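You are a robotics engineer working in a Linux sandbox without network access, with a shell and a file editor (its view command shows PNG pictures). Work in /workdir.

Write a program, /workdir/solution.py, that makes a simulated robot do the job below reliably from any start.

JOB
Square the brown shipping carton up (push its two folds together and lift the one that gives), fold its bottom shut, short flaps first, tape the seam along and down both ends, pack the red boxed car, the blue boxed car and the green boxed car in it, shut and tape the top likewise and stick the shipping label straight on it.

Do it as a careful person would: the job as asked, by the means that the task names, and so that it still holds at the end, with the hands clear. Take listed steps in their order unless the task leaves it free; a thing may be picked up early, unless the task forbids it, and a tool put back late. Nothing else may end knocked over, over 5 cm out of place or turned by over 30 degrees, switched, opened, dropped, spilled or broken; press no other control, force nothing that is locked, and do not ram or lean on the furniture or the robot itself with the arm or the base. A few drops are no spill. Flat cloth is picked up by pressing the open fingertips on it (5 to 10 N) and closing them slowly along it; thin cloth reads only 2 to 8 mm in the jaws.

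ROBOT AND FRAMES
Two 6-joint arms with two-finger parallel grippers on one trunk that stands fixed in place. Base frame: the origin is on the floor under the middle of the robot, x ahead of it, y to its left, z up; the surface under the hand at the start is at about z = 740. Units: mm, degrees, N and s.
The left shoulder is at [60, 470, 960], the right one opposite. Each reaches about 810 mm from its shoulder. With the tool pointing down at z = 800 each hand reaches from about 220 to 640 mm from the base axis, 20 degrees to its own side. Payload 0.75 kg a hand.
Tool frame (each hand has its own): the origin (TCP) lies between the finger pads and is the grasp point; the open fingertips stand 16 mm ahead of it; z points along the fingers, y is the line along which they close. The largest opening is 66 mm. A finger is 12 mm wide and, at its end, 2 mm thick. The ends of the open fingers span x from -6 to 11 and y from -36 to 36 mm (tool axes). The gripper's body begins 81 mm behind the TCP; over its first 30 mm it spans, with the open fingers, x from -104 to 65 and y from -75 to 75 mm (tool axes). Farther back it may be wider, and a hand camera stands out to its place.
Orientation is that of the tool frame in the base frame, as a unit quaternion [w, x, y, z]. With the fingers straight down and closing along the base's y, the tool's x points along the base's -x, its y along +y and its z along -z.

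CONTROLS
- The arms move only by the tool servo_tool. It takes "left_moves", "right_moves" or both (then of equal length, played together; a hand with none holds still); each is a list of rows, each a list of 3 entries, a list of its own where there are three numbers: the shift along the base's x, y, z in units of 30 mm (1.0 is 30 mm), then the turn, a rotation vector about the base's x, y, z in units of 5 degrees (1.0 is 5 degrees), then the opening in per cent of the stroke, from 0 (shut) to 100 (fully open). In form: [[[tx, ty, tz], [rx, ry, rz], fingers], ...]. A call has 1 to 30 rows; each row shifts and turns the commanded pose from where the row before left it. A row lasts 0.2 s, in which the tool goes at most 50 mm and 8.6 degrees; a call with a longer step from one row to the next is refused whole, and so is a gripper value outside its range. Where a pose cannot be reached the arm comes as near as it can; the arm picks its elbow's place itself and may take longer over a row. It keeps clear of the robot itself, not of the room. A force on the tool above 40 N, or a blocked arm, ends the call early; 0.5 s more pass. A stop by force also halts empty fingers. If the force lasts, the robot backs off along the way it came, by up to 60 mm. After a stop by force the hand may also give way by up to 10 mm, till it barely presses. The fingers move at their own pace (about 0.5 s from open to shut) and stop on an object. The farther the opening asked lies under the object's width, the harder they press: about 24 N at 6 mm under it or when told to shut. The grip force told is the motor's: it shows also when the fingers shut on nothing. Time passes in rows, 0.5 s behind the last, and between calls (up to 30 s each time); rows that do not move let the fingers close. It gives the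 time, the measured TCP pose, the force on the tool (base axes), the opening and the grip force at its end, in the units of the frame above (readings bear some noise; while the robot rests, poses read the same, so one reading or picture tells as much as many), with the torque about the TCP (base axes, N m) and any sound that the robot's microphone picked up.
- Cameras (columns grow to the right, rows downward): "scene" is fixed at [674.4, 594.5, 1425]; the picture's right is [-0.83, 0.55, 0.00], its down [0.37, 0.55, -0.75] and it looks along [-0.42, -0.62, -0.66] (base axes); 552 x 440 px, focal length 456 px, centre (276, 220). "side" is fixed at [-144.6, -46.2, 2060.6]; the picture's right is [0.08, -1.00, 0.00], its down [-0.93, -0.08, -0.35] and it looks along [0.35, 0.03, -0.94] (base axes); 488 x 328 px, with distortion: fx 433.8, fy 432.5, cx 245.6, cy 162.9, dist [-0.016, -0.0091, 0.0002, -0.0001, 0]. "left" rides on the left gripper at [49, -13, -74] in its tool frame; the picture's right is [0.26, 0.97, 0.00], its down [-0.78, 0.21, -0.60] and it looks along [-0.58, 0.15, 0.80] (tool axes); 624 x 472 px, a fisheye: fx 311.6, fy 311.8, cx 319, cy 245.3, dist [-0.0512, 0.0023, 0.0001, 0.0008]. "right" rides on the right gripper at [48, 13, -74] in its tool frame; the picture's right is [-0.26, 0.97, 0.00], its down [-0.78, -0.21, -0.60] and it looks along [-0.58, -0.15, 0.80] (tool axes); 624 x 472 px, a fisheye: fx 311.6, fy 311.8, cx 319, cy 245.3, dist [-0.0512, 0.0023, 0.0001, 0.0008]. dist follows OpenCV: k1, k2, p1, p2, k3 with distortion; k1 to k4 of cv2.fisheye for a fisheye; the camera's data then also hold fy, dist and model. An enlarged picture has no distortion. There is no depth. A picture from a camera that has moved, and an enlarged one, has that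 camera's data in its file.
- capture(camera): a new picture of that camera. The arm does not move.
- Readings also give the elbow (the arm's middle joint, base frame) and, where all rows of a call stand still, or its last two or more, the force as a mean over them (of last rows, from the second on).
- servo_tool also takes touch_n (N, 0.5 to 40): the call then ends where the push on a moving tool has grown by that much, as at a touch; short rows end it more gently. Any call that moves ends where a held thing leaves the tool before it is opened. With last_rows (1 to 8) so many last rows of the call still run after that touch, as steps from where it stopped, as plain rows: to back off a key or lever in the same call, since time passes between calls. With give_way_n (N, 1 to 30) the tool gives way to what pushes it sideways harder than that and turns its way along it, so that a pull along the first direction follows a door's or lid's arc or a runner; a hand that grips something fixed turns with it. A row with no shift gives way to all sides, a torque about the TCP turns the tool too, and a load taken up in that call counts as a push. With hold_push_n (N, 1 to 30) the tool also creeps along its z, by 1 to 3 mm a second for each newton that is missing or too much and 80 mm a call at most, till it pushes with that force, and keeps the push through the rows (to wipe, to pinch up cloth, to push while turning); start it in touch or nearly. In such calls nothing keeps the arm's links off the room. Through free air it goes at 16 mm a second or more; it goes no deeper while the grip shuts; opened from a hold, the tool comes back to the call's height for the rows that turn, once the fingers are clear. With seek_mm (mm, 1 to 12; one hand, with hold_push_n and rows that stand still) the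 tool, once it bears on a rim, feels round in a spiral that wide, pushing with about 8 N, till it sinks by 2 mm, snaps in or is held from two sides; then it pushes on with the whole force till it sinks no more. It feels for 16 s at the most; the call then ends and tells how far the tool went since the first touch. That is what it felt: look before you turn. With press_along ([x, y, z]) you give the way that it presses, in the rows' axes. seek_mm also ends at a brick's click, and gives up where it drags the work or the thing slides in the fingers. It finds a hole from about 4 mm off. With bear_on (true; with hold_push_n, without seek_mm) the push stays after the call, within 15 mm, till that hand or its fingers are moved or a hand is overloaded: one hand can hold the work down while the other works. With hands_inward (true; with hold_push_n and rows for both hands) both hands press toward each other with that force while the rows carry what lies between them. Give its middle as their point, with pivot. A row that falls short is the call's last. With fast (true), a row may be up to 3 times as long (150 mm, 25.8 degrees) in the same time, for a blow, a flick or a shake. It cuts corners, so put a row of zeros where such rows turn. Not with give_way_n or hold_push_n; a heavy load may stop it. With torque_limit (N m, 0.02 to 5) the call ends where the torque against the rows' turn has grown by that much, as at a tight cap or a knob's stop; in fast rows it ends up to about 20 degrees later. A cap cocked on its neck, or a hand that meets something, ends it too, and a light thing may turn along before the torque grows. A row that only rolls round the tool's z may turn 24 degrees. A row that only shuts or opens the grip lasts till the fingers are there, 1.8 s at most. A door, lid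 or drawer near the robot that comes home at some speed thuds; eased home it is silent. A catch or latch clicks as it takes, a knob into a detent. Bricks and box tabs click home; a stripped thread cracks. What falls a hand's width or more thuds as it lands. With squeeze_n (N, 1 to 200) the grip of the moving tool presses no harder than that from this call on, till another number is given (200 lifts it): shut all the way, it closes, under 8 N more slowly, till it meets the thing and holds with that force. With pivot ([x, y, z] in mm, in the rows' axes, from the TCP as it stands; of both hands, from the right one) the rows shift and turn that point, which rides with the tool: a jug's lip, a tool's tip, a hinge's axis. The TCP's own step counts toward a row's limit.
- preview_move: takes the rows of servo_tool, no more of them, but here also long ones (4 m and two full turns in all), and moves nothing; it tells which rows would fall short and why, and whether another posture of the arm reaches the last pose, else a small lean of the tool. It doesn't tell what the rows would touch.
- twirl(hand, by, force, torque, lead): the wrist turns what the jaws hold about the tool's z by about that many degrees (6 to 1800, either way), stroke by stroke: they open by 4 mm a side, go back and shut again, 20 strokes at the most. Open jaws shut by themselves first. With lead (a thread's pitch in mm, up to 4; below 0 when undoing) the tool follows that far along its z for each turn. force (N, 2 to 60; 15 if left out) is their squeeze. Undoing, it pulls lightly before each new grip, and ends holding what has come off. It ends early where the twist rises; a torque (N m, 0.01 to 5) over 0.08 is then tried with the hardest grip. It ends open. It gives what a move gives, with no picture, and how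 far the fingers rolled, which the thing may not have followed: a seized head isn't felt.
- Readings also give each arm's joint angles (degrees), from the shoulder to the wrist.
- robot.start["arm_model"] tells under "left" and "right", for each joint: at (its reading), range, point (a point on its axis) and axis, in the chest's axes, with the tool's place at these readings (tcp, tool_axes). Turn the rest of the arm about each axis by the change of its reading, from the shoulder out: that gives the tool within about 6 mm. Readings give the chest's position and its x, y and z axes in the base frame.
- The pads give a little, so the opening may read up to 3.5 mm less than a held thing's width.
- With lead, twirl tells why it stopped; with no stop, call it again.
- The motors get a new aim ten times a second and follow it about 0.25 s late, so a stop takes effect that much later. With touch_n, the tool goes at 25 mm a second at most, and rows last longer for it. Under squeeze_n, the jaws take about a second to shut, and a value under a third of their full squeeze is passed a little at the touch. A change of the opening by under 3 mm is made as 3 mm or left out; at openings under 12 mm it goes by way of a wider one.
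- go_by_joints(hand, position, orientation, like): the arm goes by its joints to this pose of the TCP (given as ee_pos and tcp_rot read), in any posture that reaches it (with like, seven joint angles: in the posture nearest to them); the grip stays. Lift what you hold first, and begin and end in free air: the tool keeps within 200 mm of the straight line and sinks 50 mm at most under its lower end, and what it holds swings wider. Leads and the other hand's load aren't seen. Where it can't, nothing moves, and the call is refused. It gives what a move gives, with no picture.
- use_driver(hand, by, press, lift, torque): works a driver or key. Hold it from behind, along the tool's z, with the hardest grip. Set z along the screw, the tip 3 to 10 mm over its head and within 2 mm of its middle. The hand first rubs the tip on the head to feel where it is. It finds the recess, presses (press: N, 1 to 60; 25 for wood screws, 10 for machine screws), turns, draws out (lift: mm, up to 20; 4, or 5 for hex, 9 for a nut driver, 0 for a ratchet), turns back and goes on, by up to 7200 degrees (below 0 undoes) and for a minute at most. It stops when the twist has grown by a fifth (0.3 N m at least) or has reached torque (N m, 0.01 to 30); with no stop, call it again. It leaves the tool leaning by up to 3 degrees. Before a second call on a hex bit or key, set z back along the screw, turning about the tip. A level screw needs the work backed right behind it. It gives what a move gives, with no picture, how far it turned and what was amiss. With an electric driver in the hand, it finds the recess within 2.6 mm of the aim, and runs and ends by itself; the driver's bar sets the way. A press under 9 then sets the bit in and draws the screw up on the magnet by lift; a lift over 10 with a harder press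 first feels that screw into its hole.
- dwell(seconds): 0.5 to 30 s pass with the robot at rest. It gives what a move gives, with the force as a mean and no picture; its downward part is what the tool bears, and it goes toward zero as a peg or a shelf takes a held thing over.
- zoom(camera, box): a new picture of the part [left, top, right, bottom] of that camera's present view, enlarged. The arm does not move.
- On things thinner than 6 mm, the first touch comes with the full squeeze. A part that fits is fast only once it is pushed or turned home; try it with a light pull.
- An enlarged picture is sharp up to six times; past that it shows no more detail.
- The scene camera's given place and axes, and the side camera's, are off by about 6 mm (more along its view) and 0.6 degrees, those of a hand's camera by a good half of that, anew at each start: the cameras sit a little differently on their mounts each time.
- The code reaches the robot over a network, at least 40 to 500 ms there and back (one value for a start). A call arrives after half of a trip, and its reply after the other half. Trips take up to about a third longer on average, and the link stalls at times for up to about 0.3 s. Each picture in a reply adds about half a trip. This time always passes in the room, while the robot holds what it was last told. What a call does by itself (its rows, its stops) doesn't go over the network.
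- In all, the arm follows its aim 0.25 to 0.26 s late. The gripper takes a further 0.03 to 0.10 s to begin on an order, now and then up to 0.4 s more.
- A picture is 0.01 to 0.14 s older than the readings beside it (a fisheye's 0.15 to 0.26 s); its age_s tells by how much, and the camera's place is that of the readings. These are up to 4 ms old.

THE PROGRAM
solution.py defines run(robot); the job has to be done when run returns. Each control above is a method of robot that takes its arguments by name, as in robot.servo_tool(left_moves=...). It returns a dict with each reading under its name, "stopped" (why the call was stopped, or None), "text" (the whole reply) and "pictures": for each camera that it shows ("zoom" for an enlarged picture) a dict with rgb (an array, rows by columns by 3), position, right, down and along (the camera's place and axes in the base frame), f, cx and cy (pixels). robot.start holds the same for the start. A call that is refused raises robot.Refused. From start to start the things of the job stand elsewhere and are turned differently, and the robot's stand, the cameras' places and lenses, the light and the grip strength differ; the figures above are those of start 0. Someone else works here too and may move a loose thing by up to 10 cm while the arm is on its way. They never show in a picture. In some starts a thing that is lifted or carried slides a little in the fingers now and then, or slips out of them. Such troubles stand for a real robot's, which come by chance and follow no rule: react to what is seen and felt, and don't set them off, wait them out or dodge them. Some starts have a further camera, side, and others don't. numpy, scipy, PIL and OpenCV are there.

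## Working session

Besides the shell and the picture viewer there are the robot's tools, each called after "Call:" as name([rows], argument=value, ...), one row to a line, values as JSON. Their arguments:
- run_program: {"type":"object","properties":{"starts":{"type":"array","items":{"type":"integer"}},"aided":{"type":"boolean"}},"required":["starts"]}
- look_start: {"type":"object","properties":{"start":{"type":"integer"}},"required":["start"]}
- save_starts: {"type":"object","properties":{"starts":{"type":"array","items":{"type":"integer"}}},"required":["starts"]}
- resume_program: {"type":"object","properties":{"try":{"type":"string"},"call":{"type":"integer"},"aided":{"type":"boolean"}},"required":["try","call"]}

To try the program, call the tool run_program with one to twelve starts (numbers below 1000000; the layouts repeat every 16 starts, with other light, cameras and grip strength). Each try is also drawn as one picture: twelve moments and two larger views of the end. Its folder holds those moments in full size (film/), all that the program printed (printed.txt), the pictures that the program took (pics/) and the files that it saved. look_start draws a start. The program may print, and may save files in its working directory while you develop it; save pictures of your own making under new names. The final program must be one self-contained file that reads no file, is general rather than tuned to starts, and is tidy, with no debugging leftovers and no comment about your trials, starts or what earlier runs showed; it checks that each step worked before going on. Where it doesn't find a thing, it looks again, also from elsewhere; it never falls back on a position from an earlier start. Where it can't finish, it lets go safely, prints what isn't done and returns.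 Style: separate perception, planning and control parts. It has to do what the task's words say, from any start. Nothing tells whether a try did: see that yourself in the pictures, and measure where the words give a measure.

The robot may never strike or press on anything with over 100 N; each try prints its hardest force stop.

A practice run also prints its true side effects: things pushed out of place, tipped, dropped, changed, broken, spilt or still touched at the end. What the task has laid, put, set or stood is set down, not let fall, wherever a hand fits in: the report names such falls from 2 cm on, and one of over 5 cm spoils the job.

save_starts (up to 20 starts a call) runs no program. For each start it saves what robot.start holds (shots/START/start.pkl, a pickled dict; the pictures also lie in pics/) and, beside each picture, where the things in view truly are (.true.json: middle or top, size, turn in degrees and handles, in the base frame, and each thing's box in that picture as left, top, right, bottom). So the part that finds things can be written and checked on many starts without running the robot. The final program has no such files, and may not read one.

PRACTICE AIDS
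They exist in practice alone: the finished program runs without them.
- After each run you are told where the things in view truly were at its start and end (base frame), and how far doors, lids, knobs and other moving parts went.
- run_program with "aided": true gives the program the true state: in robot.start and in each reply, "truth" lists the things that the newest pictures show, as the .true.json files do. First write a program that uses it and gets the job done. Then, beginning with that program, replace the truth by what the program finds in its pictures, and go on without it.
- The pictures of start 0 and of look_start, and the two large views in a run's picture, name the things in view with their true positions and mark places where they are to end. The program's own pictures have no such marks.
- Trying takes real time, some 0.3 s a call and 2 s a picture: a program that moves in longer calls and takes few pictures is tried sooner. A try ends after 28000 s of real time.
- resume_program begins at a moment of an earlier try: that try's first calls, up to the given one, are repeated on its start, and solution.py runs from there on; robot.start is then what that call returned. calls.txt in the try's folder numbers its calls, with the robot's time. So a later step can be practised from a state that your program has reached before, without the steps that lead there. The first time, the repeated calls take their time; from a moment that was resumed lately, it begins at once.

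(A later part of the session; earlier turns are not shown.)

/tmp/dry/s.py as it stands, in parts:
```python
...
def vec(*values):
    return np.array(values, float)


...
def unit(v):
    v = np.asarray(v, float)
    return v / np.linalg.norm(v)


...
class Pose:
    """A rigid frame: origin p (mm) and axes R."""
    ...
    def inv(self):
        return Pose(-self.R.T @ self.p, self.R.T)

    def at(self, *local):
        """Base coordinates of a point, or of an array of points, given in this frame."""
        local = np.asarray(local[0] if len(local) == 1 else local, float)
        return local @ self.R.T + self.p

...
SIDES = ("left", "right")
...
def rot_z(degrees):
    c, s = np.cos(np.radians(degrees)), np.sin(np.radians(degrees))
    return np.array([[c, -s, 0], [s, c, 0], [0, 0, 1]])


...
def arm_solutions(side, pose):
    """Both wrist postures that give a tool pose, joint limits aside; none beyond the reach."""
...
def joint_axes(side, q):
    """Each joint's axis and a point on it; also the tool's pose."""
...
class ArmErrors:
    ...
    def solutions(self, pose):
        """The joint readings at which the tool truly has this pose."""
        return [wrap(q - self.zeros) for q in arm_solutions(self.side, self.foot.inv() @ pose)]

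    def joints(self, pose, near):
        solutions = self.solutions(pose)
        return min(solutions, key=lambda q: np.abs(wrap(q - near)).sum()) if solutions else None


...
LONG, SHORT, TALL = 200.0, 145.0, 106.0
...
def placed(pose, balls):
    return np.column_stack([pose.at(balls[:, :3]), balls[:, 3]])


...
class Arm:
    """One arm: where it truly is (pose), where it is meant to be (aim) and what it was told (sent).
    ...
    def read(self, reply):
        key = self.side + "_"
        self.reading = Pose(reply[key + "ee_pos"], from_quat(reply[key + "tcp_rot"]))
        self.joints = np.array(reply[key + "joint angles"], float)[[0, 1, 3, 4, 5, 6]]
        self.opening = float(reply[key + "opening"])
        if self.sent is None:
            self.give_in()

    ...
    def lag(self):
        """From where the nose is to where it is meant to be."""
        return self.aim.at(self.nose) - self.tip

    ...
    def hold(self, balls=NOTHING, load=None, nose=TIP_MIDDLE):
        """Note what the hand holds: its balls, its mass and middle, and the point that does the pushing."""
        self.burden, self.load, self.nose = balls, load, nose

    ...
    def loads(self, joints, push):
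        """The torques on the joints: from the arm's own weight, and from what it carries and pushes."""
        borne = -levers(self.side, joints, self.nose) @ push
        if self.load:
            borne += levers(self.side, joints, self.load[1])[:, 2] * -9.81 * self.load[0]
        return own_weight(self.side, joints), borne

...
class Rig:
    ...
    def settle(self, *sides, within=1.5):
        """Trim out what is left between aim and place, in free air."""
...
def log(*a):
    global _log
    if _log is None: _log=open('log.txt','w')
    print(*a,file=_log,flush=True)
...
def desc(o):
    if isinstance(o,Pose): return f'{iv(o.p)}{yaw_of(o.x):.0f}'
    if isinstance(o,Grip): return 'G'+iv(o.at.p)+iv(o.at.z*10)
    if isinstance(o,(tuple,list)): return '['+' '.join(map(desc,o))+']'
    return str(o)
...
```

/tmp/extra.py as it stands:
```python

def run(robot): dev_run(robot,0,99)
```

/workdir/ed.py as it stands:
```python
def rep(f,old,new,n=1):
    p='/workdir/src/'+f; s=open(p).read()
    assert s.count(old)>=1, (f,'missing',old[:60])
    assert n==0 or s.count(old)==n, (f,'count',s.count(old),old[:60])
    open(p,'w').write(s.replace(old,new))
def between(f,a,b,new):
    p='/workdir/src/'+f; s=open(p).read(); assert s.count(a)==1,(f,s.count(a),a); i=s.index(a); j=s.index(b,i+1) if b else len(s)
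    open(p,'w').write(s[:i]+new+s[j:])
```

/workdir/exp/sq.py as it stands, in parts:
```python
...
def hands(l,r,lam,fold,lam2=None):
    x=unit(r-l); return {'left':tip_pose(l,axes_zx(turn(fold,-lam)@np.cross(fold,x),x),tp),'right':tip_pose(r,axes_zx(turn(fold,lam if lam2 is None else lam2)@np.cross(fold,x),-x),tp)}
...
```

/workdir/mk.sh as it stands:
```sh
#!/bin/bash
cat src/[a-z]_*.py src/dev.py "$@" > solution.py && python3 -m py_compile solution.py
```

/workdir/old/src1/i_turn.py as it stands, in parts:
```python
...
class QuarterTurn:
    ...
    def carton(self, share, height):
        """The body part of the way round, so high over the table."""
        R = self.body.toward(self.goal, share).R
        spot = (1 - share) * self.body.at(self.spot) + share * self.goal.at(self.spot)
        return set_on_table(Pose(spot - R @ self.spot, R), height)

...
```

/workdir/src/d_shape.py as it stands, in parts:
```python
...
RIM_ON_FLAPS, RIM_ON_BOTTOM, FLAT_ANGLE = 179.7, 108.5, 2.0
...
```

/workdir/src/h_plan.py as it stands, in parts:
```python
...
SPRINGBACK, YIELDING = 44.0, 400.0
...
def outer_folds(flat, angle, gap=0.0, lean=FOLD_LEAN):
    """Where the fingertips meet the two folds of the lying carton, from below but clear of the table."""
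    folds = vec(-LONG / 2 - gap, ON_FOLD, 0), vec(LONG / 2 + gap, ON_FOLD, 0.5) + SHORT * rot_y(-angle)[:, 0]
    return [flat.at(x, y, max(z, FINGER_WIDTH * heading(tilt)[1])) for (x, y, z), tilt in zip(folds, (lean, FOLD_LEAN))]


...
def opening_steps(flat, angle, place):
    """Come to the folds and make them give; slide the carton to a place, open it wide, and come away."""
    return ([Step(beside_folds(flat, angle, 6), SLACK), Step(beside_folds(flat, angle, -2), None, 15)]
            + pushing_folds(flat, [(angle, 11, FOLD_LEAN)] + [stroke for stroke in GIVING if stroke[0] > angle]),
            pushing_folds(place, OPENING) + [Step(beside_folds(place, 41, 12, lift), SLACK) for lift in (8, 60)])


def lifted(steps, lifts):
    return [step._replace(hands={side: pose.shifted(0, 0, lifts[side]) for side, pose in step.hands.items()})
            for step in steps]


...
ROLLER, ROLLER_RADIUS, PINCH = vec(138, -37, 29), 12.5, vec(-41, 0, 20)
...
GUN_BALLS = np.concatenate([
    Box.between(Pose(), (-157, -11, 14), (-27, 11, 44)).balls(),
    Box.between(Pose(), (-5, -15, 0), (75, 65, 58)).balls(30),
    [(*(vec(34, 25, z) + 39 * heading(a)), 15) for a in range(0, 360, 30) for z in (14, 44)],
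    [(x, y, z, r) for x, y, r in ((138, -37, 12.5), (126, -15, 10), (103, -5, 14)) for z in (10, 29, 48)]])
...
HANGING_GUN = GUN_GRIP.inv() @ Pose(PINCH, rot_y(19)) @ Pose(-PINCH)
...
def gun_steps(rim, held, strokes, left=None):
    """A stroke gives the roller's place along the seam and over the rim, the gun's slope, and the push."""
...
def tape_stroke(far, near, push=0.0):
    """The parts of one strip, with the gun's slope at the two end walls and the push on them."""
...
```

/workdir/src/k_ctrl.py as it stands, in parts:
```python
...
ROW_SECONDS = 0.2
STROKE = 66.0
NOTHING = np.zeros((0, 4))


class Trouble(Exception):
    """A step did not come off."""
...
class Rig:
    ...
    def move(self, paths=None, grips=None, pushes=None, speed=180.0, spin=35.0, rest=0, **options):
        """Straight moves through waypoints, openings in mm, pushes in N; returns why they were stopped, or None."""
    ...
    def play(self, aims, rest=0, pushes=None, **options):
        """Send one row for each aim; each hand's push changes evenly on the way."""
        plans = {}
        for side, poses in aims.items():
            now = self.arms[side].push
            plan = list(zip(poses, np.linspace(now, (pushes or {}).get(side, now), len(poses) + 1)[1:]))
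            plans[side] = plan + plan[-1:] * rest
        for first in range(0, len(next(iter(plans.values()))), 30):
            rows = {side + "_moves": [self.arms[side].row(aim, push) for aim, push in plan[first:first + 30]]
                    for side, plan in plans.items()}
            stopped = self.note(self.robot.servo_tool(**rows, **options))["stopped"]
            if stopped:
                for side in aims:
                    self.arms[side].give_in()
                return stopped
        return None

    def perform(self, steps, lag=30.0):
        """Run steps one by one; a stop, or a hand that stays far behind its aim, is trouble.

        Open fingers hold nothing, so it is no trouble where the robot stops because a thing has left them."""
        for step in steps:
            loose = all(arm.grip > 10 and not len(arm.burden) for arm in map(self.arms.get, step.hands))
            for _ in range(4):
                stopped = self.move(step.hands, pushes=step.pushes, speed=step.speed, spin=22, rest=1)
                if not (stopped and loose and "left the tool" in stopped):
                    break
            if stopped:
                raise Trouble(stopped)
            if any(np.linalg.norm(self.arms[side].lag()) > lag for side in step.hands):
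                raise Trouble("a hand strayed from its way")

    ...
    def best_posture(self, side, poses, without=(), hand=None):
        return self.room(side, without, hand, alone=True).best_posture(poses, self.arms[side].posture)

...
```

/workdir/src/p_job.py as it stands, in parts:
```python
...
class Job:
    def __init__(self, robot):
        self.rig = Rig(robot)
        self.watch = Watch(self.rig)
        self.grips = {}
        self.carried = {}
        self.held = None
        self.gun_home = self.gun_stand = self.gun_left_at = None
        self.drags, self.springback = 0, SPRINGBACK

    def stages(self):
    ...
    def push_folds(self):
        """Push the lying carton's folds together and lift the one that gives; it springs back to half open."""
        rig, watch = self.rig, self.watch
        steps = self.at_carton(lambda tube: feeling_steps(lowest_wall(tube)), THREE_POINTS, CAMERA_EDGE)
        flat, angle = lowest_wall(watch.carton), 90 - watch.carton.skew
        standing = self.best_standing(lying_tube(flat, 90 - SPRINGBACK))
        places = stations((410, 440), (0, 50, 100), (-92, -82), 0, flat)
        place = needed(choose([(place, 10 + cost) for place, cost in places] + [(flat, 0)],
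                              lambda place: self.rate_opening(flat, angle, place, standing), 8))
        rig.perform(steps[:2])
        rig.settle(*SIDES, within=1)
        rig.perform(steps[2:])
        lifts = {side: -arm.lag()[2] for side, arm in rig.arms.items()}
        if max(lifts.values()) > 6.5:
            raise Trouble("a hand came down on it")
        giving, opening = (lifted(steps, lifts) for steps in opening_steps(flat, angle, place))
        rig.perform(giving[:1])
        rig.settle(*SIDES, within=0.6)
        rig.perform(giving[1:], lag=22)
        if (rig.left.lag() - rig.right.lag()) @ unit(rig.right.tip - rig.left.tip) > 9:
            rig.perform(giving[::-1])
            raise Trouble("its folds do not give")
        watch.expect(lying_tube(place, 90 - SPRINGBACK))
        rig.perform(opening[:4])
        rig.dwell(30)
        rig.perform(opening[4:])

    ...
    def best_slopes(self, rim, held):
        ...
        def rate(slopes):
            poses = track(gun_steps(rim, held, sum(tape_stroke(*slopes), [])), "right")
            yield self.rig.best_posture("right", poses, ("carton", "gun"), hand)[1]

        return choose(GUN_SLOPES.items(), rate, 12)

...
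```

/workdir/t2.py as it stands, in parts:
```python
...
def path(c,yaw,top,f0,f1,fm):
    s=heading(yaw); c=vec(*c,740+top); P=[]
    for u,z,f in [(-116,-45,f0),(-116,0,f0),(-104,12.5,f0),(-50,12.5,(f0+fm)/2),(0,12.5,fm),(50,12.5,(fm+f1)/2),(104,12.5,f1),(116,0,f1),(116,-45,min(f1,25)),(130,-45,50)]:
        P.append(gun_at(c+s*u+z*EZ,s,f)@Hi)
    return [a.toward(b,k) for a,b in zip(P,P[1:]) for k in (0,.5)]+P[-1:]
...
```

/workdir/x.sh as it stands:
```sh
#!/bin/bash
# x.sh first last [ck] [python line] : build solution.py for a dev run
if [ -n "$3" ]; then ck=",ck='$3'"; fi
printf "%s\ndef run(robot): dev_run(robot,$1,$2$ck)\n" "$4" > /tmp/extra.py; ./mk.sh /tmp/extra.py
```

```bash
cd /workdir && cat > /tmp/f1.py <<'E'
import sys; sys.path.insert(0,'/workdir')
exec(''.join(open(f'/workdir/src/{n}.py').read() for n in 'a_geom b_cam c_perc d_shape f_space g_post h_plan k_ctrl m_look p_job dev'.split()))
def jac(side,q):
    axes,piv,tool=joint_axes(side,q)
    return np.hstack([np.cross(axes,tool.p-piv)/1000,axes])
D=[([21.7,42.9,48.6,37.7,69.7,-33.7],[-17.9,-7.7,-7.8,.2,-.2,-.1]),([21.7,43,50.6,38,67.6,-35.5],[2.2,.4,.6,-.2,0,.1]),([22.1,43,54.7,38.4,65.8,-36.4],[25.6,9.9,-6,-.2,0,.1]),([22.4,40.5,58.7,38.8,64.2,-37.5],[22.4,8.4,-5,-.2,0,.1]),([21.9,42.6,52.1,38.5,67,-36],[-18.8,-7.4,-6,.2,-.2,-.1]),([23.5,44.8,48,37.5,67.4,-33.2],[-20.1,-8.7,-7.3,.2,-.2,-.2]),([21.6,45.1,50.8,38.7,67.5,-35.8],[25.7,9.1,-3.6,.1,.1,.1])]
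np.set_printoptions(precision=2)
a=Arm('right'); a.hold(placed(HANGING_GUN, GUN_BALLS), (0.25, HANGING_GUN.at(10, 10, 25)), HANGING_GUN.at(ROLLER))
for q,w in D:
    q=vec(*q); own,borne=a.loads(q,np.zeros(3))
    print(jac('right',q)@vec(*w),'borne',borne,'own',own,'fr',(a.STICK+a.STICK_UNDER_LOAD*np.abs(own+borne))/a.GIVE)
E
python3 /tmp/f1.py
```

```text
[ 1.8   4.11  5.66 -0.92  3.78 -0.04] borne [ 0.    1.48  0.87 -0.3   0.11 -0.02] own [ 0.    8.8   3.78 -0.37  0.19  0.02] fr [0.21 4.48 2.1  0.19 0.4  0.1 ]
[-0.42 -0.27 -0.52 -0.17 -0.35 -0.1 ] borne [ 0.    1.49  0.88 -0.3   0.1  -0.02] own [ 0.    8.8   3.78 -0.37  0.19  0.02] fr [0.21 4.49 2.1  0.19 0.4  0.1 ]
[-3.28  3.33 -3.06 -0.52 -4.87 -0.09] borne [ 0.    1.47  0.86 -0.3   0.07 -0.02] own [ 0.    8.76  3.74 -0.37  0.16  0.02] fr [0.21 4.47 2.09 0.19 0.39 0.1 ]
[-3.06  2.81 -2.91 -0.43 -4.25 -0.09] borne [ 0.    1.45  0.86 -0.29  0.07 -0.02] own [ 0.    8.59  3.73 -0.36  0.15  0.02] fr [0.21 4.41 2.09 0.19 0.38 0.1 ]
[ 2.3   3.29  5.45 -0.73  3.82 -0.04] borne [ 0.    1.48  0.87 -0.3   0.1  -0.02] own [ 0.    8.77  3.77 -0.37  0.18  0.02] fr [0.21 4.47 2.1  0.19 0.39 0.1 ]
[ 2.28  4.15  6.03 -0.82  4.15  0.04] borne [ 0.    1.51  0.89 -0.3   0.11 -0.02] own [ 0.    8.92  3.79 -0.36  0.2   0.02] fr [0.21 4.53 2.11 0.19 0.4  0.1 ]
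[-3.66  1.92 -3.61 -0.12 -4.96 -0.  ] borne [ 0.    1.48  0.86 -0.3   0.08 -0.02] own [ 0.    8.9   3.75 -0.37  0.16  0.02] fr [0.21 4.51 2.1  0.19 0.39 0.1 ]
```

```bash
cd /workdir && cat >> /tmp/f1.py <<'E'
print()
def wl(side,q):
    axes,piv,tool=joint_axes(side,q); return np.cross(axes[:3],piv[3]-piv[:3])/1000
for q,w in D:
    q=vec(*q); print(wl('right',q)@vec(*w[:3]))
def ghost(a,q,push):
    own,borne=a.loads(q,push); fr=((a.STICK+a.STICK_UNDER_LOAD*np.abs(own+borne))/a.GIVE)[:3]
    L=np.linalg.inv(wl(a.side,q))
    return max(np.linalg.norm(L@(fr*vec(1,s1,s2))-push) for s1 in(1,-1) for s2 in (1,-1))
for rim in [Pose((383,-11,848),rot_z(-31)),Pose((379,-27,848),rot_z(-31)),Pose((350,-55,848),rot_z(-30)),Pose((350,-15,848),rot_z(-30)),Pose((335,-55,848),rot_z(-30))]:
  for sl in ((115,27),(108,27),(100,32)):
    st=gun_steps(rim,HANGING_GUN,sum(tape_stroke(*sl,10),[]))
    q=vec(22,43,52,38,67,-36); out=[]
    for s in st:
        q=a.errors.joints(s.hands['right'],q); out.append('%.0f/%.0f'%(q[2],ghost(a,q,s.pushes['right'])))
    print(desc(rim),sl,' '.join(out))
E
python3 /tmp/f1.py | tail -23
```

```text
[-0.29  0.94  2.49]
[-0.24  0.02 -0.22]
[-0.25  7.07  0.68]
[-0.41  6.06  0.33]
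[0.08 0.13 2.29]
[0.02 0.63 2.51]
[-0.55  5.76  0.23]
(383,-11,848)-31 (115, 27) 36/67 41/57 46/49 44/54 42/57 38/64 37/66 48/47 59/38 63/35 68/31 70/24 74/22 74/22 76/21 69/24 63/26 59/30 51/40 40/56 37/62 41/55 40/58 43/53 44/51 46/48 48/46 53/40 47/46
(383,-11,848)-31 (108, 27) 47/47 51/43 55/39 53/44 52/45 48/49 47/48 56/39 59/38 63/35 68/31 70/24 74/22 74/22 76/21 69/24 63/26 59/30 51/40 40/56 37/62 41/55 40/58 43/53 44/51 46/48 48/46 53/40 47/46
(383,-11,848)-31 (100, 32) 57/37 60/35 63/33 62/38 60/39 57/41 56/39 63/34 59/38 63/35 68/31 70/24 74/22 74/22 76/21 69/24 63/26 59/30 51/40 45/48 43/51 46/47 45/51 48/46 49/45 51/42 48/46 53/40 47/46
(379,-27,848)-31 (115, 27) 43/52 47/47 51/43 50/47 48/49 45/53 44/53 53/41 63/34 68/32 72/29 74/22 79/21 79/21 81/20 74/22 70/24 66/27 59/34 50/42 48/45 51/41 50/46 52/43 53/42 55/39 56/37 60/34 55/37
(379,-27,848)-31 (108, 27) 53/41 56/38 59/35 58/40 57/41 54/44 53/42 61/35 63/34 68/32 72/29 74/22 79/21 79/21 81/20 74/22 70/24 66/27 59/34 50/42 48/45 51/41 50/46 52/43 53/42 55/39 56/37 60/34 55/37
(379,-27,848)-31 (100, 32) 62/34 65/32 67/31 66/35 65/36 62/38 61/36 68/31 63/34 68/32 72/29 74/22 79/21 79/21 81/20 74/22 70/24 66/27 59/34 54/38 52/40 55/38 54/42 56/39 57/38 59/35 56/37 60/34 55/37
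(350,-55,848)-30 (115, 27) 60/35 62/33 66/31 65/36 63/37 61/38 60/36 67/31 76/28 79/26 84/24 85/20 90/19 90/19 91/19 85/20 81/21 77/23 71/27 64/32 62/33 64/31 64/36 65/34 66/33 67/30 69/29 72/27 68/29
(350,-55,848)-30 (108, 27) 67/30 70/29 72/28 71/33 70/33 68/35 67/32 73/28 76/28 79/26 84/24 85/20 90/19 90/19 91/19 85/20 81/21 77/23 71/27 64/32 62/33 64/31 64/36 65/34 66/33 67/30 69/29 72/27 68/29
(350,-55,848)-30 (100, 32) 74/27 77/26 79/25 78/30 77/31 74/31 74/29 79/26 76/28 79/26 84/24 85/20 90/19 90/19 91/19 85/20 81/21 77/23 71/27 67/30 65/31 68/29 67/34 69/32 70/32 71/28 69/29 72/27 68/29
(350,-15,848)-30 (115, 27) 53/40 56/38 59/35 58/40 57/41 54/43 54/41 61/35 69/31 72/30 76/27 77/21 81/20 81/20 81/20 73/22 67/25 63/28 55/37 43/50 41/55 44/49 44/53 46/49 47/47 49/44 51/42 57/36 52/40
(350,-15,848)-30 (108, 27) 60/35 64/33 66/31 65/36 64/37 61/38 60/36 67/32 69/31 72/30 76/27 77/21 81/20 81/20 81/20 73/22 67/25 63/28 55/37 43/50 41/55 44/49 44/53 46/49 47/47 49/44 51/42 57/36 52/40
(350,-15,848)-30 (100, 32) 67/30 71/29 73/28 72/33 70/33 68/34 67/32 72/29 69/31 72/30 76/27 77/21 81/20 81/20 81/20 73/22 67/25 63/28 55/37 48/44 46/46 49/43 49/47 51/43 52/42 54/39 51/42 57/36 52/40
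(335,-55,848)-30 (115, 27) 65/31 68/30 71/29 70/33 69/34 67/35 66/32 72/29 80/26 83/25 87/23 88/19 92/19 92/19 92/18 85/20 81/21 77/23 70/28 62/32 60/34 63/32 62/37 64/35 64/34 66/30 68/30 72/27 68/29
(335,-55,848)-30 (108, 27) 72/28 75/27 77/26 76/31 75/31 73/32 72/29 78/27 80/26 83/25 87/23 88/19 92/19 92/19 92/18 85/20 81/21 77/23 70/28 62/32 60/34 63/32 62/37 64/35 64/34 66/30 68/30 72/27 68/29
(335,-55,848)-30 (100, 32) 78/25 81/25 83/24 82/29 81/29 79/30 78/27 83/25 80/26 83/25 87/23 88/19 92/19 92/19 92/18 85/20 81/21 77/23 70/28 66/30 64/31 66/30 66/35 68/33 69/32 70/29 68/30 72/27 68/29
```

```bash
cd /workdir && cat > /tmp/f2.py <<'E'
import sys,re,glob; sys.path.insert(0,'/workdir')
exec(''.join(open(f'/workdir/src/{n}.py').read() for n in 'a_geom b_cam c_perc d_shape f_space g_post h_plan k_ctrl m_look p_job dev'.split()))
for d in sorted(glob.glob('runs/1[01][0-9]_*')+glob.glob('runs/12[0-2]_*')):
    try: L=open(d+'/log.txt').read().split('\n')
    except: continue
    st=None; rim=None; sl=None; on=None; k=0
    for i,l in enumerate(L):
        if l.startswith('STAGE'): st=int(l.split()[1])
        if st not in(5,12): continue
        m=re.search(r'carton_stayed card \S+ \((-?\d+),(-?\d+),(-?\d+)\)(-?\d+)',l)
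        if m: rim=list(map(int,m.groups())); k=0; rolls=[]; snd=[]
        m=re.search(r'best_slopes \[(\d+) (\d+)\]',l)
        if m: sl=tuple(map(int,m.groups()))
        if 'do roll' in l: rolls.append(re.findall(r'\([-\d,]+\)',l))
        if 'snap' in l and rim: snd.append(len(rolls))
        if (l.startswith('  heard') or 'TROUBLE' in l and 'run_tape' in l) and rim:
            S=gun_steps(Pose(rim[:3],rot_z(rim[3])),HANGING_GUN,sum(tape_stroke(*sl,10),[]))
            e=[arm_solutions('right',s.hands['right'])[0][2] for s in S]
            print(d[5:],st,rim,sl,'elb %.0f %.0f'%(min(e[:8]),min(e[8:])),l.strip()[:12],'snap',snd,rolls[1] if len(rolls)>1 else '')
E
python3 /tmp/f2.py | cut -c1-140
```

```text
Traceback (most recent call last):
  File "/tmp/f2.py", line 17, in <module>
    S=gun_steps(Pose(rim[:3],rot_z(rim[3])),HANGING_GUN,sum(tape_stroke(*sl,10),[]))
                                                            ~~~~~~~~~~~^^^^^^^^
TypeError: Value after * must be an iterable, not NoneType
```

```bash
cd /workdir && sed -i 's/ and rim:$/ and rim and sl:/' /tmp/f2.py && python3 /tmp/f2.py | cut -c1-140
```

```text
112_start38 5 [353, -57, 920, -32] (115, 27) elb 49 44 heard True snap [9] ['(2,0,4)', '(13,-14,-3)']
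112_start38 12 [379, -14, 848, -32] (108, 27) elb 52 33 heard True snap [9] ['(1,1,4)', '(14,-10,-1)']
112_start39 5 [351, -55, 920, -31] (115, 27) elb 46 45 heard True snap [9] ['(-2,1,1)', '(9,-9,-6)']
112_start39 12 [377, -57, 848, -30] (115, 27) elb 47 65 heard True snap [9] ['(0,2,2)', '(9,-8,-3)']
112_start40 5 [350, -60, 920, -32] (115, 27) elb 50 45 heard True snap [9] ['(-2,1,1)', '(11,-14,-6)']
112_start40 12 [360, -19, 848, -31] (115, 32) elb 52 46 heard True snap [9] ['(0,1,3)', '(13,-13,-3)']
112_start41 5 [355, -56, 920, -32] (115, 27) elb 47 43 heard True snap [9] ['(0,0,1)', '(11,-9,-5)']
112_start42 5 [354, -57, 920, -32] (115, 27) elb 48 44 heard True snap [9] ['(-1,-2,3)', '(12,-11,-2)']
112_start42 12 [375, -56, 848, -30] (115, 32) elb 48 68 heard True snap [9] ['(0,1,4)', '(12,-12,1)']
112_start43 5 [356, -57, 920, -32] (115, 27) elb 47 44 heard True snap [9] ['(0,2,5)', '(11,-11,0)']
113_start44 5 [352, -60, 920, -32] (115, 27) elb 50 45 heard True snap [9] ['(0,0,3)', '(10,-12,-4)']
113_start45 5 [357, -56, 920, -31] (115, 27) elb 43 46 heard True snap [9] ['(1,2,5)', '(14,-13,-3)']
113_start45 12 [368, 4, 848, -27] (100, 32) elb 50 49 heard True snap [9] ['(1,0,4)', '(19,-13,1)']
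113_start47 5 [354, -56, 920, -31] (115, 27) elb 45 46 heard True snap [9] ['(-1,0,2)', '(11,-8,-2)']
113_start47 12 [376, -57, 848, -30] (115, 27) elb 48 65 heard False snap [1, 2, 9] ['(-3,2,3)', '(9,-9,0)']
113_start47 12 [378, -54, 848, -28] (115, 32) elb 39 65 heard True snap [1, 9] ['(0,-1,2)', '(14,-12,-2)']
113_start48 5 [360, -58, 920, -32] (115, 27) elb 45 44 heard True snap [9] ['(-3,2,3)', '(10,-11,-5)']
113_start48 12 [368, -56, 848, -36] (115, 32) elb 66 49 heard True snap [9] ['(0,0,5)', '(10,-10,2)']
115_start50 5 [351, -59, 920, -32] (115, 27) elb 50 45 heard True snap [9] ['(0,-1,3)', '(8,-8,-3)']
115_start50 12 [382, -11, 848, -31] (108, 27) elb 48 37 heard True snap [9] ['(1,1,2)', '(12,-10,-2)']
115_start51 5 [354, -57, 920, -32] (115, 27) elb 48 44 heard True snap [9] ['(-1,1,4)', '(13,-10,-2)']
115_start51 12 [380, -57, 848, -30] (115, 27) elb 46 66 heard True snap [9] ['(0,0,2)', '(14,-12,-2)']
115_start52 5 [352, -53, 920, -34] (115, 27) elb 54 35 heard True snap [9] ['(0,-2,3)', '(12,-12,-2)']
115_start52 12 [378, -32, 848, -32] (115, 27) elb 48 46 TROUBLE 645  snap [] 
115_start52 12 [382, -38, 848, -31] (115, 27) elb 44 54 heard True snap [9] ['(-1,-1,4)', '(15,-13,-2)']
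115_start60 5 [352, -57, 920, -33] (115, 27) elb 52 41 heard True snap [9] ['(-4,3,4)', '(3,-4,-1)']
115_start60 12 [351, -54, 848, -31] (115, 37) elb 61 66 heard True snap [9] ['(0,2,4)', '(6,-7,1)']
115_start62 5 [358, -56, 920, -31] (115, 27) elb 43 46 heard True snap [9] ['(0,-1,4)', '(11,-12,-2)']
115_start62 12 [376, -55, 848, -31] (115, 27) elb 50 61 heard True snap [9, 9] ['(0,0,4)', '(11,-13,1)']
115_start65 5 [355, -53, 920, -32] (115, 27) elb 47 42 heard True snap [9] ['(2,2,5)', '(12,-12,-4)']
115_start65 12 [378, -52, 848, -31] (115, 27) elb 49 60 heard True snap [9] ['(2,0,3)', '(12,-13,-1)']
117_start69 5 [352, -59, 920, -32] (115, 27) elb 49 45 heard True snap [9] ['(-3,1,0)', '(10,-11,-6)']
117_start69 12 [377, -60, 848, -30] (115, 27) elb 48 66 heard True snap [9, 9] ['(0,1,2)', '(11,-11,-3)']
117_start70 5 [352, -55, 920, -32] (115, 27) elb 49 43 heard True snap [9] ['(2,0,2)', '(13,-11,-3)']
117_start70 12 [372, -34, 848, -30] (108, 32) elb 55 58 heard True snap [9] ['(0,1,1)', '(14,-11,-2)']
117_start71 5 [350, -60, 920, -32] (115, 27) elb 50 45 heard True snap [9] ['(-1,1,3)', '(12,-12,-4)']
117_start71 12 [377, -58, 848, -32] (115, 27) elb 53 60 heard True snap [9] ['(1,1,4)', '(15,-12,-2)']
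117_start73 5 [356, -54, 920, -31] (115, 27) elb 43 45 heard True snap [9] ['(-1,0,4)', '(10,-9,-1)']
117_start73 12 [383, -34, 848, -32] (115, 27) elb 46 48 heard True snap [9] ['(2,0,5)', '(10,-7,3)']
117_start74 5 [355, -59, 920, -32] (115, 27) elb 48 45 heard True snap [9] ['(0,0,2)', '(14,-14,-4)']
117_start75 5 [357, -58, 920, -32] (115, 27) elb 47 44 heard True snap [9] ['(-2,0,3)', '(8,-8,-1)']
117_start75 12 [377, -60, 848, -30] (115, 27) elb 48 66 heard True snap [9] ['(0,2,2)', '(9,-7,-2)']
122_start80 5 [355, -55, 920, -32] (115, 27) elb 47 43 heard True snap [9] ['(1,-2,2)', '(12,-13,-5)']
122_start80 12 [361, -56, 848, -36] (115, 32) elb 68 48 heard True snap [9, 9] ['(1,1,3)', '(13,-10,-2)']
122_start81 5 [352, -57, 920, -32] (115, 27) elb 49 44 heard True snap [9] ['(0,0,6)', '(12,-13,-3)']
122_start81 12 [379, -50, 848, -32] (115, 27) elb 51 56 heard True snap [9] ['(1,-1,0)', '(12,-13,-5)']
122_start82 5 [358, -56, 920, -32] (115, 27) elb 46 43 heard True snap [9] ['(-1,1,2)', '(9,-11,-5)']
122_start82 12 [383, -11, 848, -31] (108, 27) elb 47 37 TROUBLE 687  snap [] ['(1,1,1)', '(15,-10,-1)']
122_start82 12 [376, -6, 848, -31] (108, 27) elb 50 31 heard True snap [9] ['(0,1,2)', '(14,-11,0)']
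122_start83 5 [352, -57, 920, -32] (115, 27) elb 49 44 heard True snap [9] ['(0,2,3)', '(12,-9,-2)']
122_start83 12 [379, -57, 848, -30] (115, 27) elb 46 65 heard True snap [9] ['(1,1,5)', '(11,-11,1)']
122_start84 5 [359, -54, 920, -32] (115, 27) elb 45 42 heard True snap [9] ['(1,0,7)', '(12,-9,-1)']
122_start84 12 [381, -33, 848, -32] (115, 27) elb 47 47 heard False snap [1, 2, 9] ['(2,0,7)', '(13,-9,4)']
122_start84 12 [379, -27, 848, -31] (115, 27) elb 43 48 TROUBLE 762  snap [] 
122_start84 12 [380, -30, 848, -31] (115, 27) elb 43 50 heard True snap [9] ['(2,1,6)', '(13,-8,1)']
122_start85 5 [358, -57, 920, -32] (115, 27) elb 46 44 heard True snap [9] ['(-2,1,4)', '(10,-9,-2)']
122_start85 12 [376, -57, 848, -30] (115, 27) elb 48 65 heard True snap [9] ['(0,1,3)', '(11,-10,-3)']
```

```bash
cd /workdir && cat pf.py; python3 pf.py 122 | cut -c1-230; python3 pf.py 117 | cut -c1-230; python3 pf.py 12[01] | cut -c1-230
```

```text
import glob,re,sys
for d in sorted(sum((glob.glob('runs/'+p+'*') for p in sys.argv[1:]),[])):
    try: L=open(d+'/log.txt').read().split('\n')
    except: continue
    P=[l for l in L if 'do push_folds' in l or 'chose push_folds' in l]
    for i in range(len(P)):
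        if 'chose' in P[i]:
            g=[re.findall(r'(\([-\d,]+\))/(\([-\d,]+\))',p) for p in P[i+1:i+5] if 'do ' in p]
            if len(g)==4 and len(g[3])>2:
                print(d[5:],'FAIL' if len(g[3])<6 else 'ok  ',P[i].split()[2],'feel',g[1][-1][1],'|',' '.join(x[1] for x in g[3][:3]),'| L',g[1][-1][0],g[3][1][0],g[3][2][0])
122_start80 ok   (395,56,740)-98 feel (-1,-1,-1) | (0,2,1) (-3,-2,-1) (-2,-1,-1) | L (0,2,-1) (-1,0,-1) (1,1,0)
122_start81 ok   (465,53,740)-98 feel (0,1,-2) | (-2,1,-1) (-6,-1,-2) (-5,2,0) | L (-1,-1,-1) (-3,-1,-1) (0,1,0)
122_start82 ok   (400,146,740)-83 feel (0,1,-1) | (1,2,1) (-1,0,1) (-1,0,0) | L (0,-1,0) (-3,2,-1) (-2,1,0)
122_start82 ok   (399,147,740)-82 feel (-1,0,-1) | (-1,2,0) (-1,-3,-3) (-2,-2,-2) | L (0,1,0) (-1,-1,-1) (-2,0,-1)
122_start83 ok   (388,17,740)-73 feel (-2,-1,-1) | (-1,2,0) (-2,1,0) (-3,1,-2) | L (-2,1,-1) (-1,2,-1) (0,2,0)
122_start84 ok   (394,54,740)-97 feel (0,-1,-1) | (0,2,2) (-2,0,1) (-1,1,3) | L (-1,0,-1) (-2,1,-1) (-1,2,0)
122_start84 ok   (394,55,740)-97 feel (-2,-2,-1) | (0,1,-1) (-3,-2,-2) (-1,0,0) | L (0,1,-1) (-5,-1,-1) (-3,0,-1)
122_start85 ok   (411,-39,740)-79 feel (-1,-1,-1) | (-1,3,-1) (-3,1,-2) (-1,1,1) | L (-1,-1,-1) (-4,1,0) (-2,2,0)
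117_start69 ok   (413,-40,740)-79 feel (-1,0,-1) | (0,2,0) (-2,1,-1) (-1,0,1) | L (1,-2,0) (-3,2,-1) (-1,2,0)
117_start70 ok   (351,124,740)-71 feel (0,1,-2) | (-1,1,0) (-2,0,-1) (-2,-1,0) | L (1,-1,-2) (-2,-1,0) (-1,-1,0)
117_start71 FAIL (473,-12,740)-88 feel (-2,-1,0) | (-1,0,-2) (-3,-2,-2) (13,-35,-6) | L (0,1,0) (-2,0,-1) (27,34,-2)
117_start71 FAIL (477,-4,740)-92 feel (-1,0,0) | (-1,1,-1) (-3,-1,-1) (11,-32,-5) | L (0,0,0) (-3,0,-1) (28,38,-3)
117_start71 ok   (475,-4,740)-89 feel (1,1,0) | (-1,1,0) (-3,-1,-1) (-2,-1,-1) | L (-1,-1,0) (-2,1,-1) (-1,1,0)
117_start73 ok   (412,86,740)-91 feel (-1,1,-2) | (0,2,1) (-3,-2,-1) (-2,0,0) | L (0,-2,0) (-4,-2,-1) (-2,1,-1)
117_start74 ok   (397,55,740)-98 feel (0,0,-1) | (0,2,2) (-2,-2,0) (-2,0,1) | L (-1,-2,1) (0,1,-1) (0,2,-1)
117_start75 FAIL (488,55,740)-104 feel (-1,2,-2) | (0,3,0) (-2,-3,-2) (6,-23,-8) | L (-1,2,0) (0,-2,-1) (33,47,-3)
117_start75 FAIL (464,4,740)-98 feel (2,1,-1) | (-1,0,-1) (-3,-1,-2) (6,-26,-7) | L (2,-1,0) (-3,0,-1) (32,40,-1)
117_start75 FAIL (437,-39,740)-94 feel (-1,0,-2) | (0,1,0) (-1,-1,-1) (6,-24,-6) | L (-1,1,-1) (-2,1,0) (29,31,-3)
117_start75 ok   (422,-72,740)-87 feel (-1,-3,-2) | (0,1,1) (0,-1,1) (1,0,1) | L (-1,-1,0) (0,0,0) (0,1,0)
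120_start75 ok   (490,55,740)-104 feel (1,2,-2) | (-3,2,0) (-4,-5,-3) (-3,-3,-1) | L (-1,-1,0) (-3,-3,-1) (-3,-2,-1)
121_start71 ok   (474,-8,740)-89 feel (-1,0,0) | (-2,1,-1) (-5,-1,-3) (-5,0,-3) | L (1,-1,0) (-3,1,-1) (-1,2,0)
```

```bash
cd /workdir && grep -h "do push_folds\|TROUBLE" runs/122_start8[24]/log.txt | head -26 | cut -c1-260; echo; for r in runs/122_start8[0135] runs/120* runs/121*; do grep -h "do push_folds" $r/log.txt | sed -n 4p | cut -c1-260; done
```

```text
   do push_folds 2359 #109 (0,1,-1)/(0,0,1) (0,1,0)/(1,-1,0)
   do push_folds 2361 #114 (0,0,0)/(0,1,-1) (0,-1,0)/(0,1,-1)
   do push_folds 2366 #115 (0,0,-1)/(-2,-3,-2)
   do push_folds 2368 #124 (-3,-4,0)/(1,2,1) (-3,2,-1)/(-1,0,1) (-2,1,0)/(-1,0,0) (0,2,0)/(-1,3,3) (-1,1,0)/(-5,8,2) (0,0,0)/(-12,15,3)
   do push_folds 2370 #131 (0,0,0)/(-12,15,2) (-1,0,0)/(-5,6,2) (-1,0,0)/(-2,1,1) (-1,-1,0)/(1,-1,0) (-2,-1,-1)/(1,-2,-1) (-2,-2,0)/(1,0,1) (-1,3,0)/(0,-2,2)
  TROUBLE 131 its folds do not give @ _run_code:88 <module>:74 run:3039 square_up:2284 push_folds:2371
   do push_folds 2359 #146 (0,-1,0)/(0,0,0) (-1,-2,-3)/(1,-2,-1)
   do push_folds 2361 #151 (1,1,0)/(-2,-1,-3) (0,1,0)/(-1,0,-1)
   do push_folds 2366 #152 (0,1,0)/(-1,0,0)
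   do push_folds 2368 #161 (-1,-7,0)/(-1,2,0) (-1,-1,-1)/(-1,-3,-3) (-2,0,-1)/(-2,-2,-2) (1,3,0)/(-2,2,0) (1,2,0)/(-3,2,-1) (1,2,0)/(-4,1,-1)
   do push_folds 2373 #165 (1,2,0)/(-5,2,-2) (1,2,0)/(-6,2,-2) (1,2,-1)/(-1,0,-4) (0,2,-1)/(-1,0,-4)
   do push_folds 2375 #170 (1,2,0)/(-1,-1,-4) (1,1,0)/(-6,2,-1) (2,1,1)/(-2,-1,3) (1,1,1)/(-2,2,3)
  TROUBLE 687 stopped in row 4 (right hand): the force on the tool passed its limit at 40 N (the readings are from after the stop); the commanded pose is now the measured one @ run_tape:2613 roll_on_wall:2592 roll:2588 perf:2956 perform:1718
  TROUBLE 693 the right arm was stopped on its way: stopped in row 4 (right hand): the force on the tool passed its limit at 40 N (the readings are from after the stop); the commanded pose is now the measured one @ attempt:2131 lay_gun_down:2508 set_down:2225 
   do push_folds 2359 #115 (1,0,0)/(-2,0,0) (1,0,2)/(-2,0,0)
   do push_folds 2361 #118 (0,0,-2)/(0,-1,-1) (-1,0,-1)/(0,-1,-1)
   do push_folds 2366 #119 (-1,0,0)/(0,-1,-1)
   do push_folds 2368 #128 (-4,-5,0)/(0,2,2) (-2,1,-1)/(-2,0,1) (-1,2,0)/(-1,1,3) (-1,1,-1)/(-2,4,3) (-2,-1,0)/(-2,7,4) (-4,-5,0)/(-6,12,6)
   do push_folds 2370 #135 (-5,-5,0)/(-6,12,5) (-5,-5,-1)/(-3,2,1) (-4,-4,-1)/(-2,-2,0) (-2,-2,-1)/(-1,-3,1) (-1,0,0)/(0,-1,1) (-2,-1,0)/(0,1,2) (1,3,0)/(0,-2,2)
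  TROUBLE 135 its folds do not give @ _run_code:88 <module>:74 run:3039 square_up:2284 push_folds:2371
   do push_folds 2359 #150 (-1,0,-1)/(0,0,0) (-1,0,3)/(-1,0,-1)
   do push_folds 2361 #155 (0,1,-1)/(-2,-2,-2) (0,1,-1)/(-2,-2,-1)
   do push_folds 2366 #156 (1,1,-2)/(-1,-1,0)
   do push_folds 2368 #165 (-5,-4,0)/(0,1,-1) (-5,-1,-1)/(-3,-2,-2) (-3,0,-1)/(-1,0,0) (-2,0,-1)/(-2,-1,-1) (-1,0,-1)/(-2,0,-1) (-1,-1,0)/(-1,1,1)
   do push_folds 2373 #169 (-1,-1,-1)/(-3,0,-2) (-2,-1,-1)/(-4,1,-2) (-2,-2,0)/(-1,-2,-4) (-2,-2,0)/(-1,-2,-4)
   do push_folds 2375 #174 (-2,-2,0)/(-1,-4,-5) (-3,-2,0)/(-4,0,-3) (0,0,2)/(1,-3,1) (0,1,1)/(1,0,1)

   do push_folds 2368 #127 (-1,-5,0)/(0,2,1) (-1,0,-1)/(-3,-2,-1) (1,1,0)/(-2,-1,-1) (1,2,-1)/(-2,1,0) (1,0,0)/(-2,0,0) (1,-1,0)/(-2,0,0)
   do push_folds 2368 #129 (-4,-4,0)/(-2,1,-1) (-3,-1,-1)/(-6,-1,-2) (0,1,0)/(-5,2,0) (1,3,-1)/(-5,4,-1) (0,2,0)/(-5,3,-3) (0,1,0)/(-5,3,-2)
   do push_folds 2368 #115 (1,-2,0)/(-1,2,0) (-1,2,-1)/(-2,1,0) (0,2,0)/(-3,1,-2) (0,1,0)/(-2,1,-2) (0,1,0)/(-2,1,-2) (0,1,0)/(-2,2,-2)
   do push_folds 2368 #113 (-3,-1,0)/(-1,3,-1) (-4,1,0)/(-3,1,-2) (-2,2,0)/(-1,1,1) (-1,1,0)/(-1,1,0) (-1,1,0)/(0,1,0) (0,0,0)/(-1,1,0)
   do push_folds 2358 #116 (-2,-7,0)/(-3,2,0) (-3,-3,-1)/(-4,-5,-3) (-3,-2,-1)/(-3,-3,-1) (-3,-1,-1)/(-2,-2,-1) (-3,-1,-1)/(-2,-2,-2) (-3,-1,0)/(-2,-1,-1)
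   do push_folds 2358 #109 (-2,-1,-1)/(-2,1,-1) (-3,1,-1)/(-5,-1,-3) (-1,2,0)/(-5,0,-3) (-1,1,0)/(-3,1,-1) (-1,1,0)/(-4,0,-3) (-1,1,0)/(-3,1,-2)
```

```bash
cd /workdir && cat > /tmp/e.py <<'E'
import sys; sys.path.insert(0,'/workdir')
from ed import *
between('k_ctrl.py','    def perform(self, steps, lag=30.0):','            if stopped:\n                raise Trouble(stopped)','''    def false_alarm(self, stopped, arms):
        """Open fingers hold nothing that could leave them, and near full stretch friction reads as a great force."""
        if "left the tool" in stopped:
            return all(arm.grip > 10 and not len(arm.burden) for arm in arms)
        return "force" in stopped and any(arm.side in stopped and arm.joints[2] < STRETCHED for arm in arms)

    def perform(self, steps, lag=30.0):
        """Run steps one by one; a stop, or a hand that stays far behind its aim, is trouble."""
        for step in steps:
            for _ in range(3):
                stopped = self.move(step.hands, pushes=step.pushes, speed=step.speed, spin=22, rest=1)
                if not (stopped and self.false_alarm(stopped, [self.arms[side] for side in step.hands])):
                    break
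''')
rep('k_ctrl.py','STROKE = 66.0\n','STROKE = 66.0\nSTRETCHED = 54.0\n')
rep('p_job.py','''            yield self.rig.best_posture("right", poses, ("carton", "gun"), hand)[1]
''','''            yield self.rig.best_posture("right", poses, ("carton", "gun"), hand)[1]
            yield min(self.rig.right.errors.solutions(pose)[0][2] for pose in poses) - (STRETCHED - 22)
''')
E
cat ed.py; python3 /tmp/e.py; grep -n "left the tool" runs/1[12]*/log.txt | grep -v TROUBLE | cut -c1-150 | awk -F: '{print $1}' | uniq -c | tail -20; grep -n "def false_alarm" -A22 src/k_ctrl.py
```

```text
def rep(f,old,new,n=1):
    p='/workdir/src/'+f; s=open(p).read()
    assert s.count(old)>=1, (f,'missing',old[:60])
    assert n==0 or s.count(old)==n, (f,'count',s.count(old),old[:60])
    open(p,'w').write(s.replace(old,new))
def between(f,a,b,new):
    p='/workdir/src/'+f; s=open(p).read(); assert s.count(a)==1,(f,s.count(a),a); i=s.index(a); j=s.index(b,i+1) if b else len(s)
    open(p,'w').write(s[:i]+new+s[j:])
      1 runs/112_start38/log.txt
      1 runs/115_start50/log.txt
173:    def false_alarm(self, stopped, arms):
174-        """Open fingers hold nothing that could leave them, and near full stretch friction reads as a great force."""
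175-        if "left the tool" in stopped:
176-            return all(arm.grip > 10 and not len(arm.burden) for arm in arms)
177-        return "force" in stopped and any(arm.side in stopped and arm.joints[2] < STRETCHED for arm in arms)
178-
179-    def perform(self, steps, lag=30.0):
180-        """Run steps one by one; a stop, or a hand that stays far behind its aim, is trouble."""
181-        for step in steps:
182-            for _ in range(3):
183-                stopped = self.move(step.hands, pushes=step.pushes, speed=step.speed, spin=22, rest=1)
184-                if not (stopped and self.false_alarm(stopped, [self.arms[side] for side in step.hands])):
185-                    break
186-            if stopped:
187-                raise Trouble(stopped)
188-            if any(np.linalg.norm(self.arms[side].lag()) > lag for side in step.hands):
189-                raise Trouble("a hand strayed from its way")
190-
191-    def grip(self, side, opening):
192-        """Work the fingers; returns the opening that they come to."""
193-        self.move(grips={side: opening}, rest=3)
194-        return self.arms[side].opening
195-
```

```bash
cd /workdir && cat > /tmp/e.py <<'E'
import sys; sys.path.insert(0,'/workdir')
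from ed import *
rep('p_job.py','''            yield min(self.rig.right.errors.solutions(pose)[0][2] for pose in poses) - (STRETCHED - 22)
''','''            least_bend = min(self.rig.right.errors.solutions(pose)[0][2] for pose in poses)
            yield least_bend - 32
''')
rep('p_job.py','''        self.drags, self.springback = 0, SPRINGBACK
''','''        self.drags, self.fold_lift, self.springback = 0, 0.5, SPRINGBACK
''')
rep('p_job.py','''        """Push the lying carton's folds together and lift the one that gives; it springs back to half open."""
''','''        """Push the lying carton's folds together and lift the one that gives; it springs back to half open.

        A fingertip that is too high rides over its fold, and one that is too low lifts the whole carton."""
''')
rep('p_job.py','''        giving, opening = (lifted(steps, lifts) for steps in opening_steps(flat, angle, place))
        rig.perform(giving[:1])
        rig.settle(*SIDES, within=0.6)
        rig.perform(giving[1:], lag=22)
        if (rig.left.lag() - rig.right.lag()) @ unit(rig.right.tip - rig.left.tip) > 9:
            rig.perform(giving[::-1])
''','''        lifts["right"] += np.clip(self.fold_lift, -1, 2)
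        giving, opening = (lifted(steps, lifts) for steps in opening_steps(flat, angle, place))
        rig.perform(giving[:1])
        rig.settle(*SIDES, within=0.6)
        try:
            rig.perform(giving[1:], lag=22)
        except Trouble:
            self.fold_lift -= 1
            raise
        if (rig.left.lag() - rig.right.lag()) @ unit(rig.right.tip - rig.left.tip) > 9:
            self.fold_lift += 0.7
            rig.perform(giving[::-1])
''')
E
python3 /tmp/e.py; ./x.sh 0 99 ""; cat > /tmp/f3.py <<'E'
import sys,re,glob; sys.path.insert(0,'/workdir')
exec(''.join(open(f'/workdir/src/{n}.py').read() for n in 'a_geom b_cam c_perc d_shape f_space g_post h_plan k_ctrl m_look p_job dev'.split()))
print(FLAT_ANGLE, [p for p in outer_folds(Pose(),2)], SHORT)
E
python3 /tmp/f3.py; cat dry.py | head -60
```

```text
2.0 [array([-100. ,  -15. ,    3.2]), array([244.9, -15. ,   5.6])] 145.0
"""kinematic dry run of the job in stored layouts: python3 dry.py 0 1 2 [-v]"""
import sys,os,glob,pickle,time,traceback,json,numpy as np
SRC=''.join(open(f).read() for f in sorted(glob.glob('/workdir/src/[a-z]_*.py')))+open('/workdir/src/dev.py').read()
os.makedirs('/tmp/dry',exist_ok=True); open('/tmp/dry/s.py','w').write(SRC); os.chdir('/tmp/dry')
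LAY=pickle.load(open('/workdir/layouts.pkl','rb')); V='-v' in sys.argv
def one(s):
    G={}; exec(compile(SRC,'/tmp/dry/s.py','exec'),G); globals().update({k:G[k] for k in('Pose','rot_z','vec','iv','Watch','Rig','SIDES')}); G['DRY']=True; out=[]
    G['log']=lambda *a: out.append(' '.join(map(str,a)))
    L={k:Pose(v[:3],rot_z(v[3])) for k,v in LAY[s%16].items()}
    if s>=16:
        rng=np.random.default_rng(s)
        for k in L:
            if k!='leaflet' and rng.random()<.35:
                for _ in range(50):
                    P=L[k].shifted(G['heading'](rng.uniform(0,360))*rng.uniform(30,100)); bx=lambda n,f:[G['carton_box'](G['lying_tube'](f,2))] if n=='flat' else list((G['leaflet_boxes'] if n=='leaflet' else G['THINGS'][n].boxes)(f).values())
                    room=G['Room']('left',None,None,{f'{n}{i}':b for n in L if n!=k for i,b in enumerate(bx(n,L[n]))}); B=np.concatenate([b.balls() for b in bx(k,P)])
                    if room.block_gaps(B).min()>15 and B[:,0].min()>190 and abs(B[:,1]).max()<520: out.append(f'  moved {k} {iv(P.p)}'); L[k]=P; break
    class Mock:
        class Refused(Exception): pass
        def __init__(m): m.t=0; m.q={k:G['rest_joints'](k) for k in SIDES}; m.o={k:66 for k in SIDES}; m.warn={}; m.start=m.reply(); m.start['pictures']={}
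        def reply(m):
            r={'stopped':None,'text':'heard: rip','clock':round(m.t)}
            for k,q in m.q.items():
                T=G['arm_chain'](k,q)[2]; r.update({k+'_ee_pos':T.p,k+'_tcp_rot':G['to_quat'](T.R),k+'_joint angles':np.insert(q,2,0),k+'_ft_force':[0,0,0],k+'_opening':m.o[k]})
            return r
        def servo_tool(m,**kw):
            m.t+=.8+.2*len(kw.get('left_moves',kw.get('right_moves'))); rig=G['J'].rig; fr=[f.name for f in traceback.extract_stack()]
            for k,a in rig.arms.items():
                if k+'_moves' not in kw: continue
                q=m.q[k]=a.posture; m.o[k]=max(a.grip,50 if ('take_car' in fr or a.load) and k=='left' else 22 if k=='right' and('take_gun' in fr or a.load) else 2)
                room=rig.room(k,('carton','table')); g=room.gaps(q); nm=(room.names+['arm'])[g.argmin()]
                who=[f for f in fr if f in dir(G['Job']) or f in('fold','roll','slide')][-1]
                if g.min()<3 and not('reach_for' in fr or 'take_gun' in fr or 'stick_label' in fr and 'feeder' in nm or 'take_car' in fr or 'set_down' in fr and nm.startswith(('gun','red','blue','green'))) and (k,nm,who) not in m.warn: m.warn[k,nm,who]=1; out.append(f'  WARN {who} {k} {nm} {g.min():.0f}')
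            return m.reply()
        def dwell(m,seconds): m.t+=seconds; return m.reply()
        def go_by_joints(m,hand,like,**k):
            m.t+=3; m.q[hand]=np.delete(like,2)
            if len(G['J'].rig.arms[hand].burden): out.append(f'  WARN swing while holding {hand}')
            return m.reply()
    def survey(w):
        w.know(G['lying_tube'](L['flat'],2)); w.note('leaflet',L['leaflet'],G['leaflet_boxes'])
        for n in G['THINGS']: w.note(n,L[n])
    def find(w,n):
        L[n]=w.places[n]
        if not w.look_from(G['THINGS'][n].side,L[n].p,G['THINGS'][n].distance,62): out.append('  WARN no view of '+n)
        w.note(n,L[n]); return L[n]
    Watch.survey=survey; Watch.find=find; Watch.stayed=Watch.carton_stayed=lambda *a:True; G['mean_vote']=lambda v,*a:(v or out.append('  WARN no view '+a[0])) and 1 or 0; Watch.in_hand=lambda w,s,sh,held,*a:held
    Rig.look=lambda rig,c:type('V',(),dict(pose=rig.arms[c].pose@G['hand_camera'](c)))
    G['fit_tube']=G['fit_carton']=lambda views,e:(e,1 if len(views)>1 else 0); G['best_shift']=G['sighted_flat']=lambda v,e:e; G['fit_on_table']=lambda v,s,f,*a:G['Fit'](f,0,1)
    G['agreement']=lambda *a:1
    m=Mock(); t0=time.time()
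    try: G['dev_run'](m,0,int(os.environ.get('LAST',99)))
    except Exception: out.append(''.join(traceback.format_exc().splitlines(True)[-9:]))
    out=[l for i,l in enumerate(out) if (V or l not in out[:i]) and not l.startswith('    !')]; tr=[i for i,l in enumerate(out) if 'TROUBLE' in l]; out=out if V or not tr else out[:tr[0]+1]+out[-1:]
    if V: print('\n'.join(out))
    else: print(s,f'{m.t:.0f}s cpu{time.time()-t0:.0f}',' '.join(l.split(None,2)[2].replace(' ',':') for l in out if l.startswith('  chose') and '-c' in sys.argv),*['\n   '+l.strip() for l in out if not l.startswith(('  chose','STAGE','   grip','END','    !'))],flush=True)
for a in sys.argv[1:]:
    if a[0]!='-':
        for s in (range(*map(int,a.split(':'))) if ':' in a else [int(a)]): one(s)
```

```bash
cd /workdir && ./x.sh 12 12 122_start82 "GUN_SLOPES.clear(); GUN_SLOPES[(115,27)]=0"
```

```text
(no output)
```

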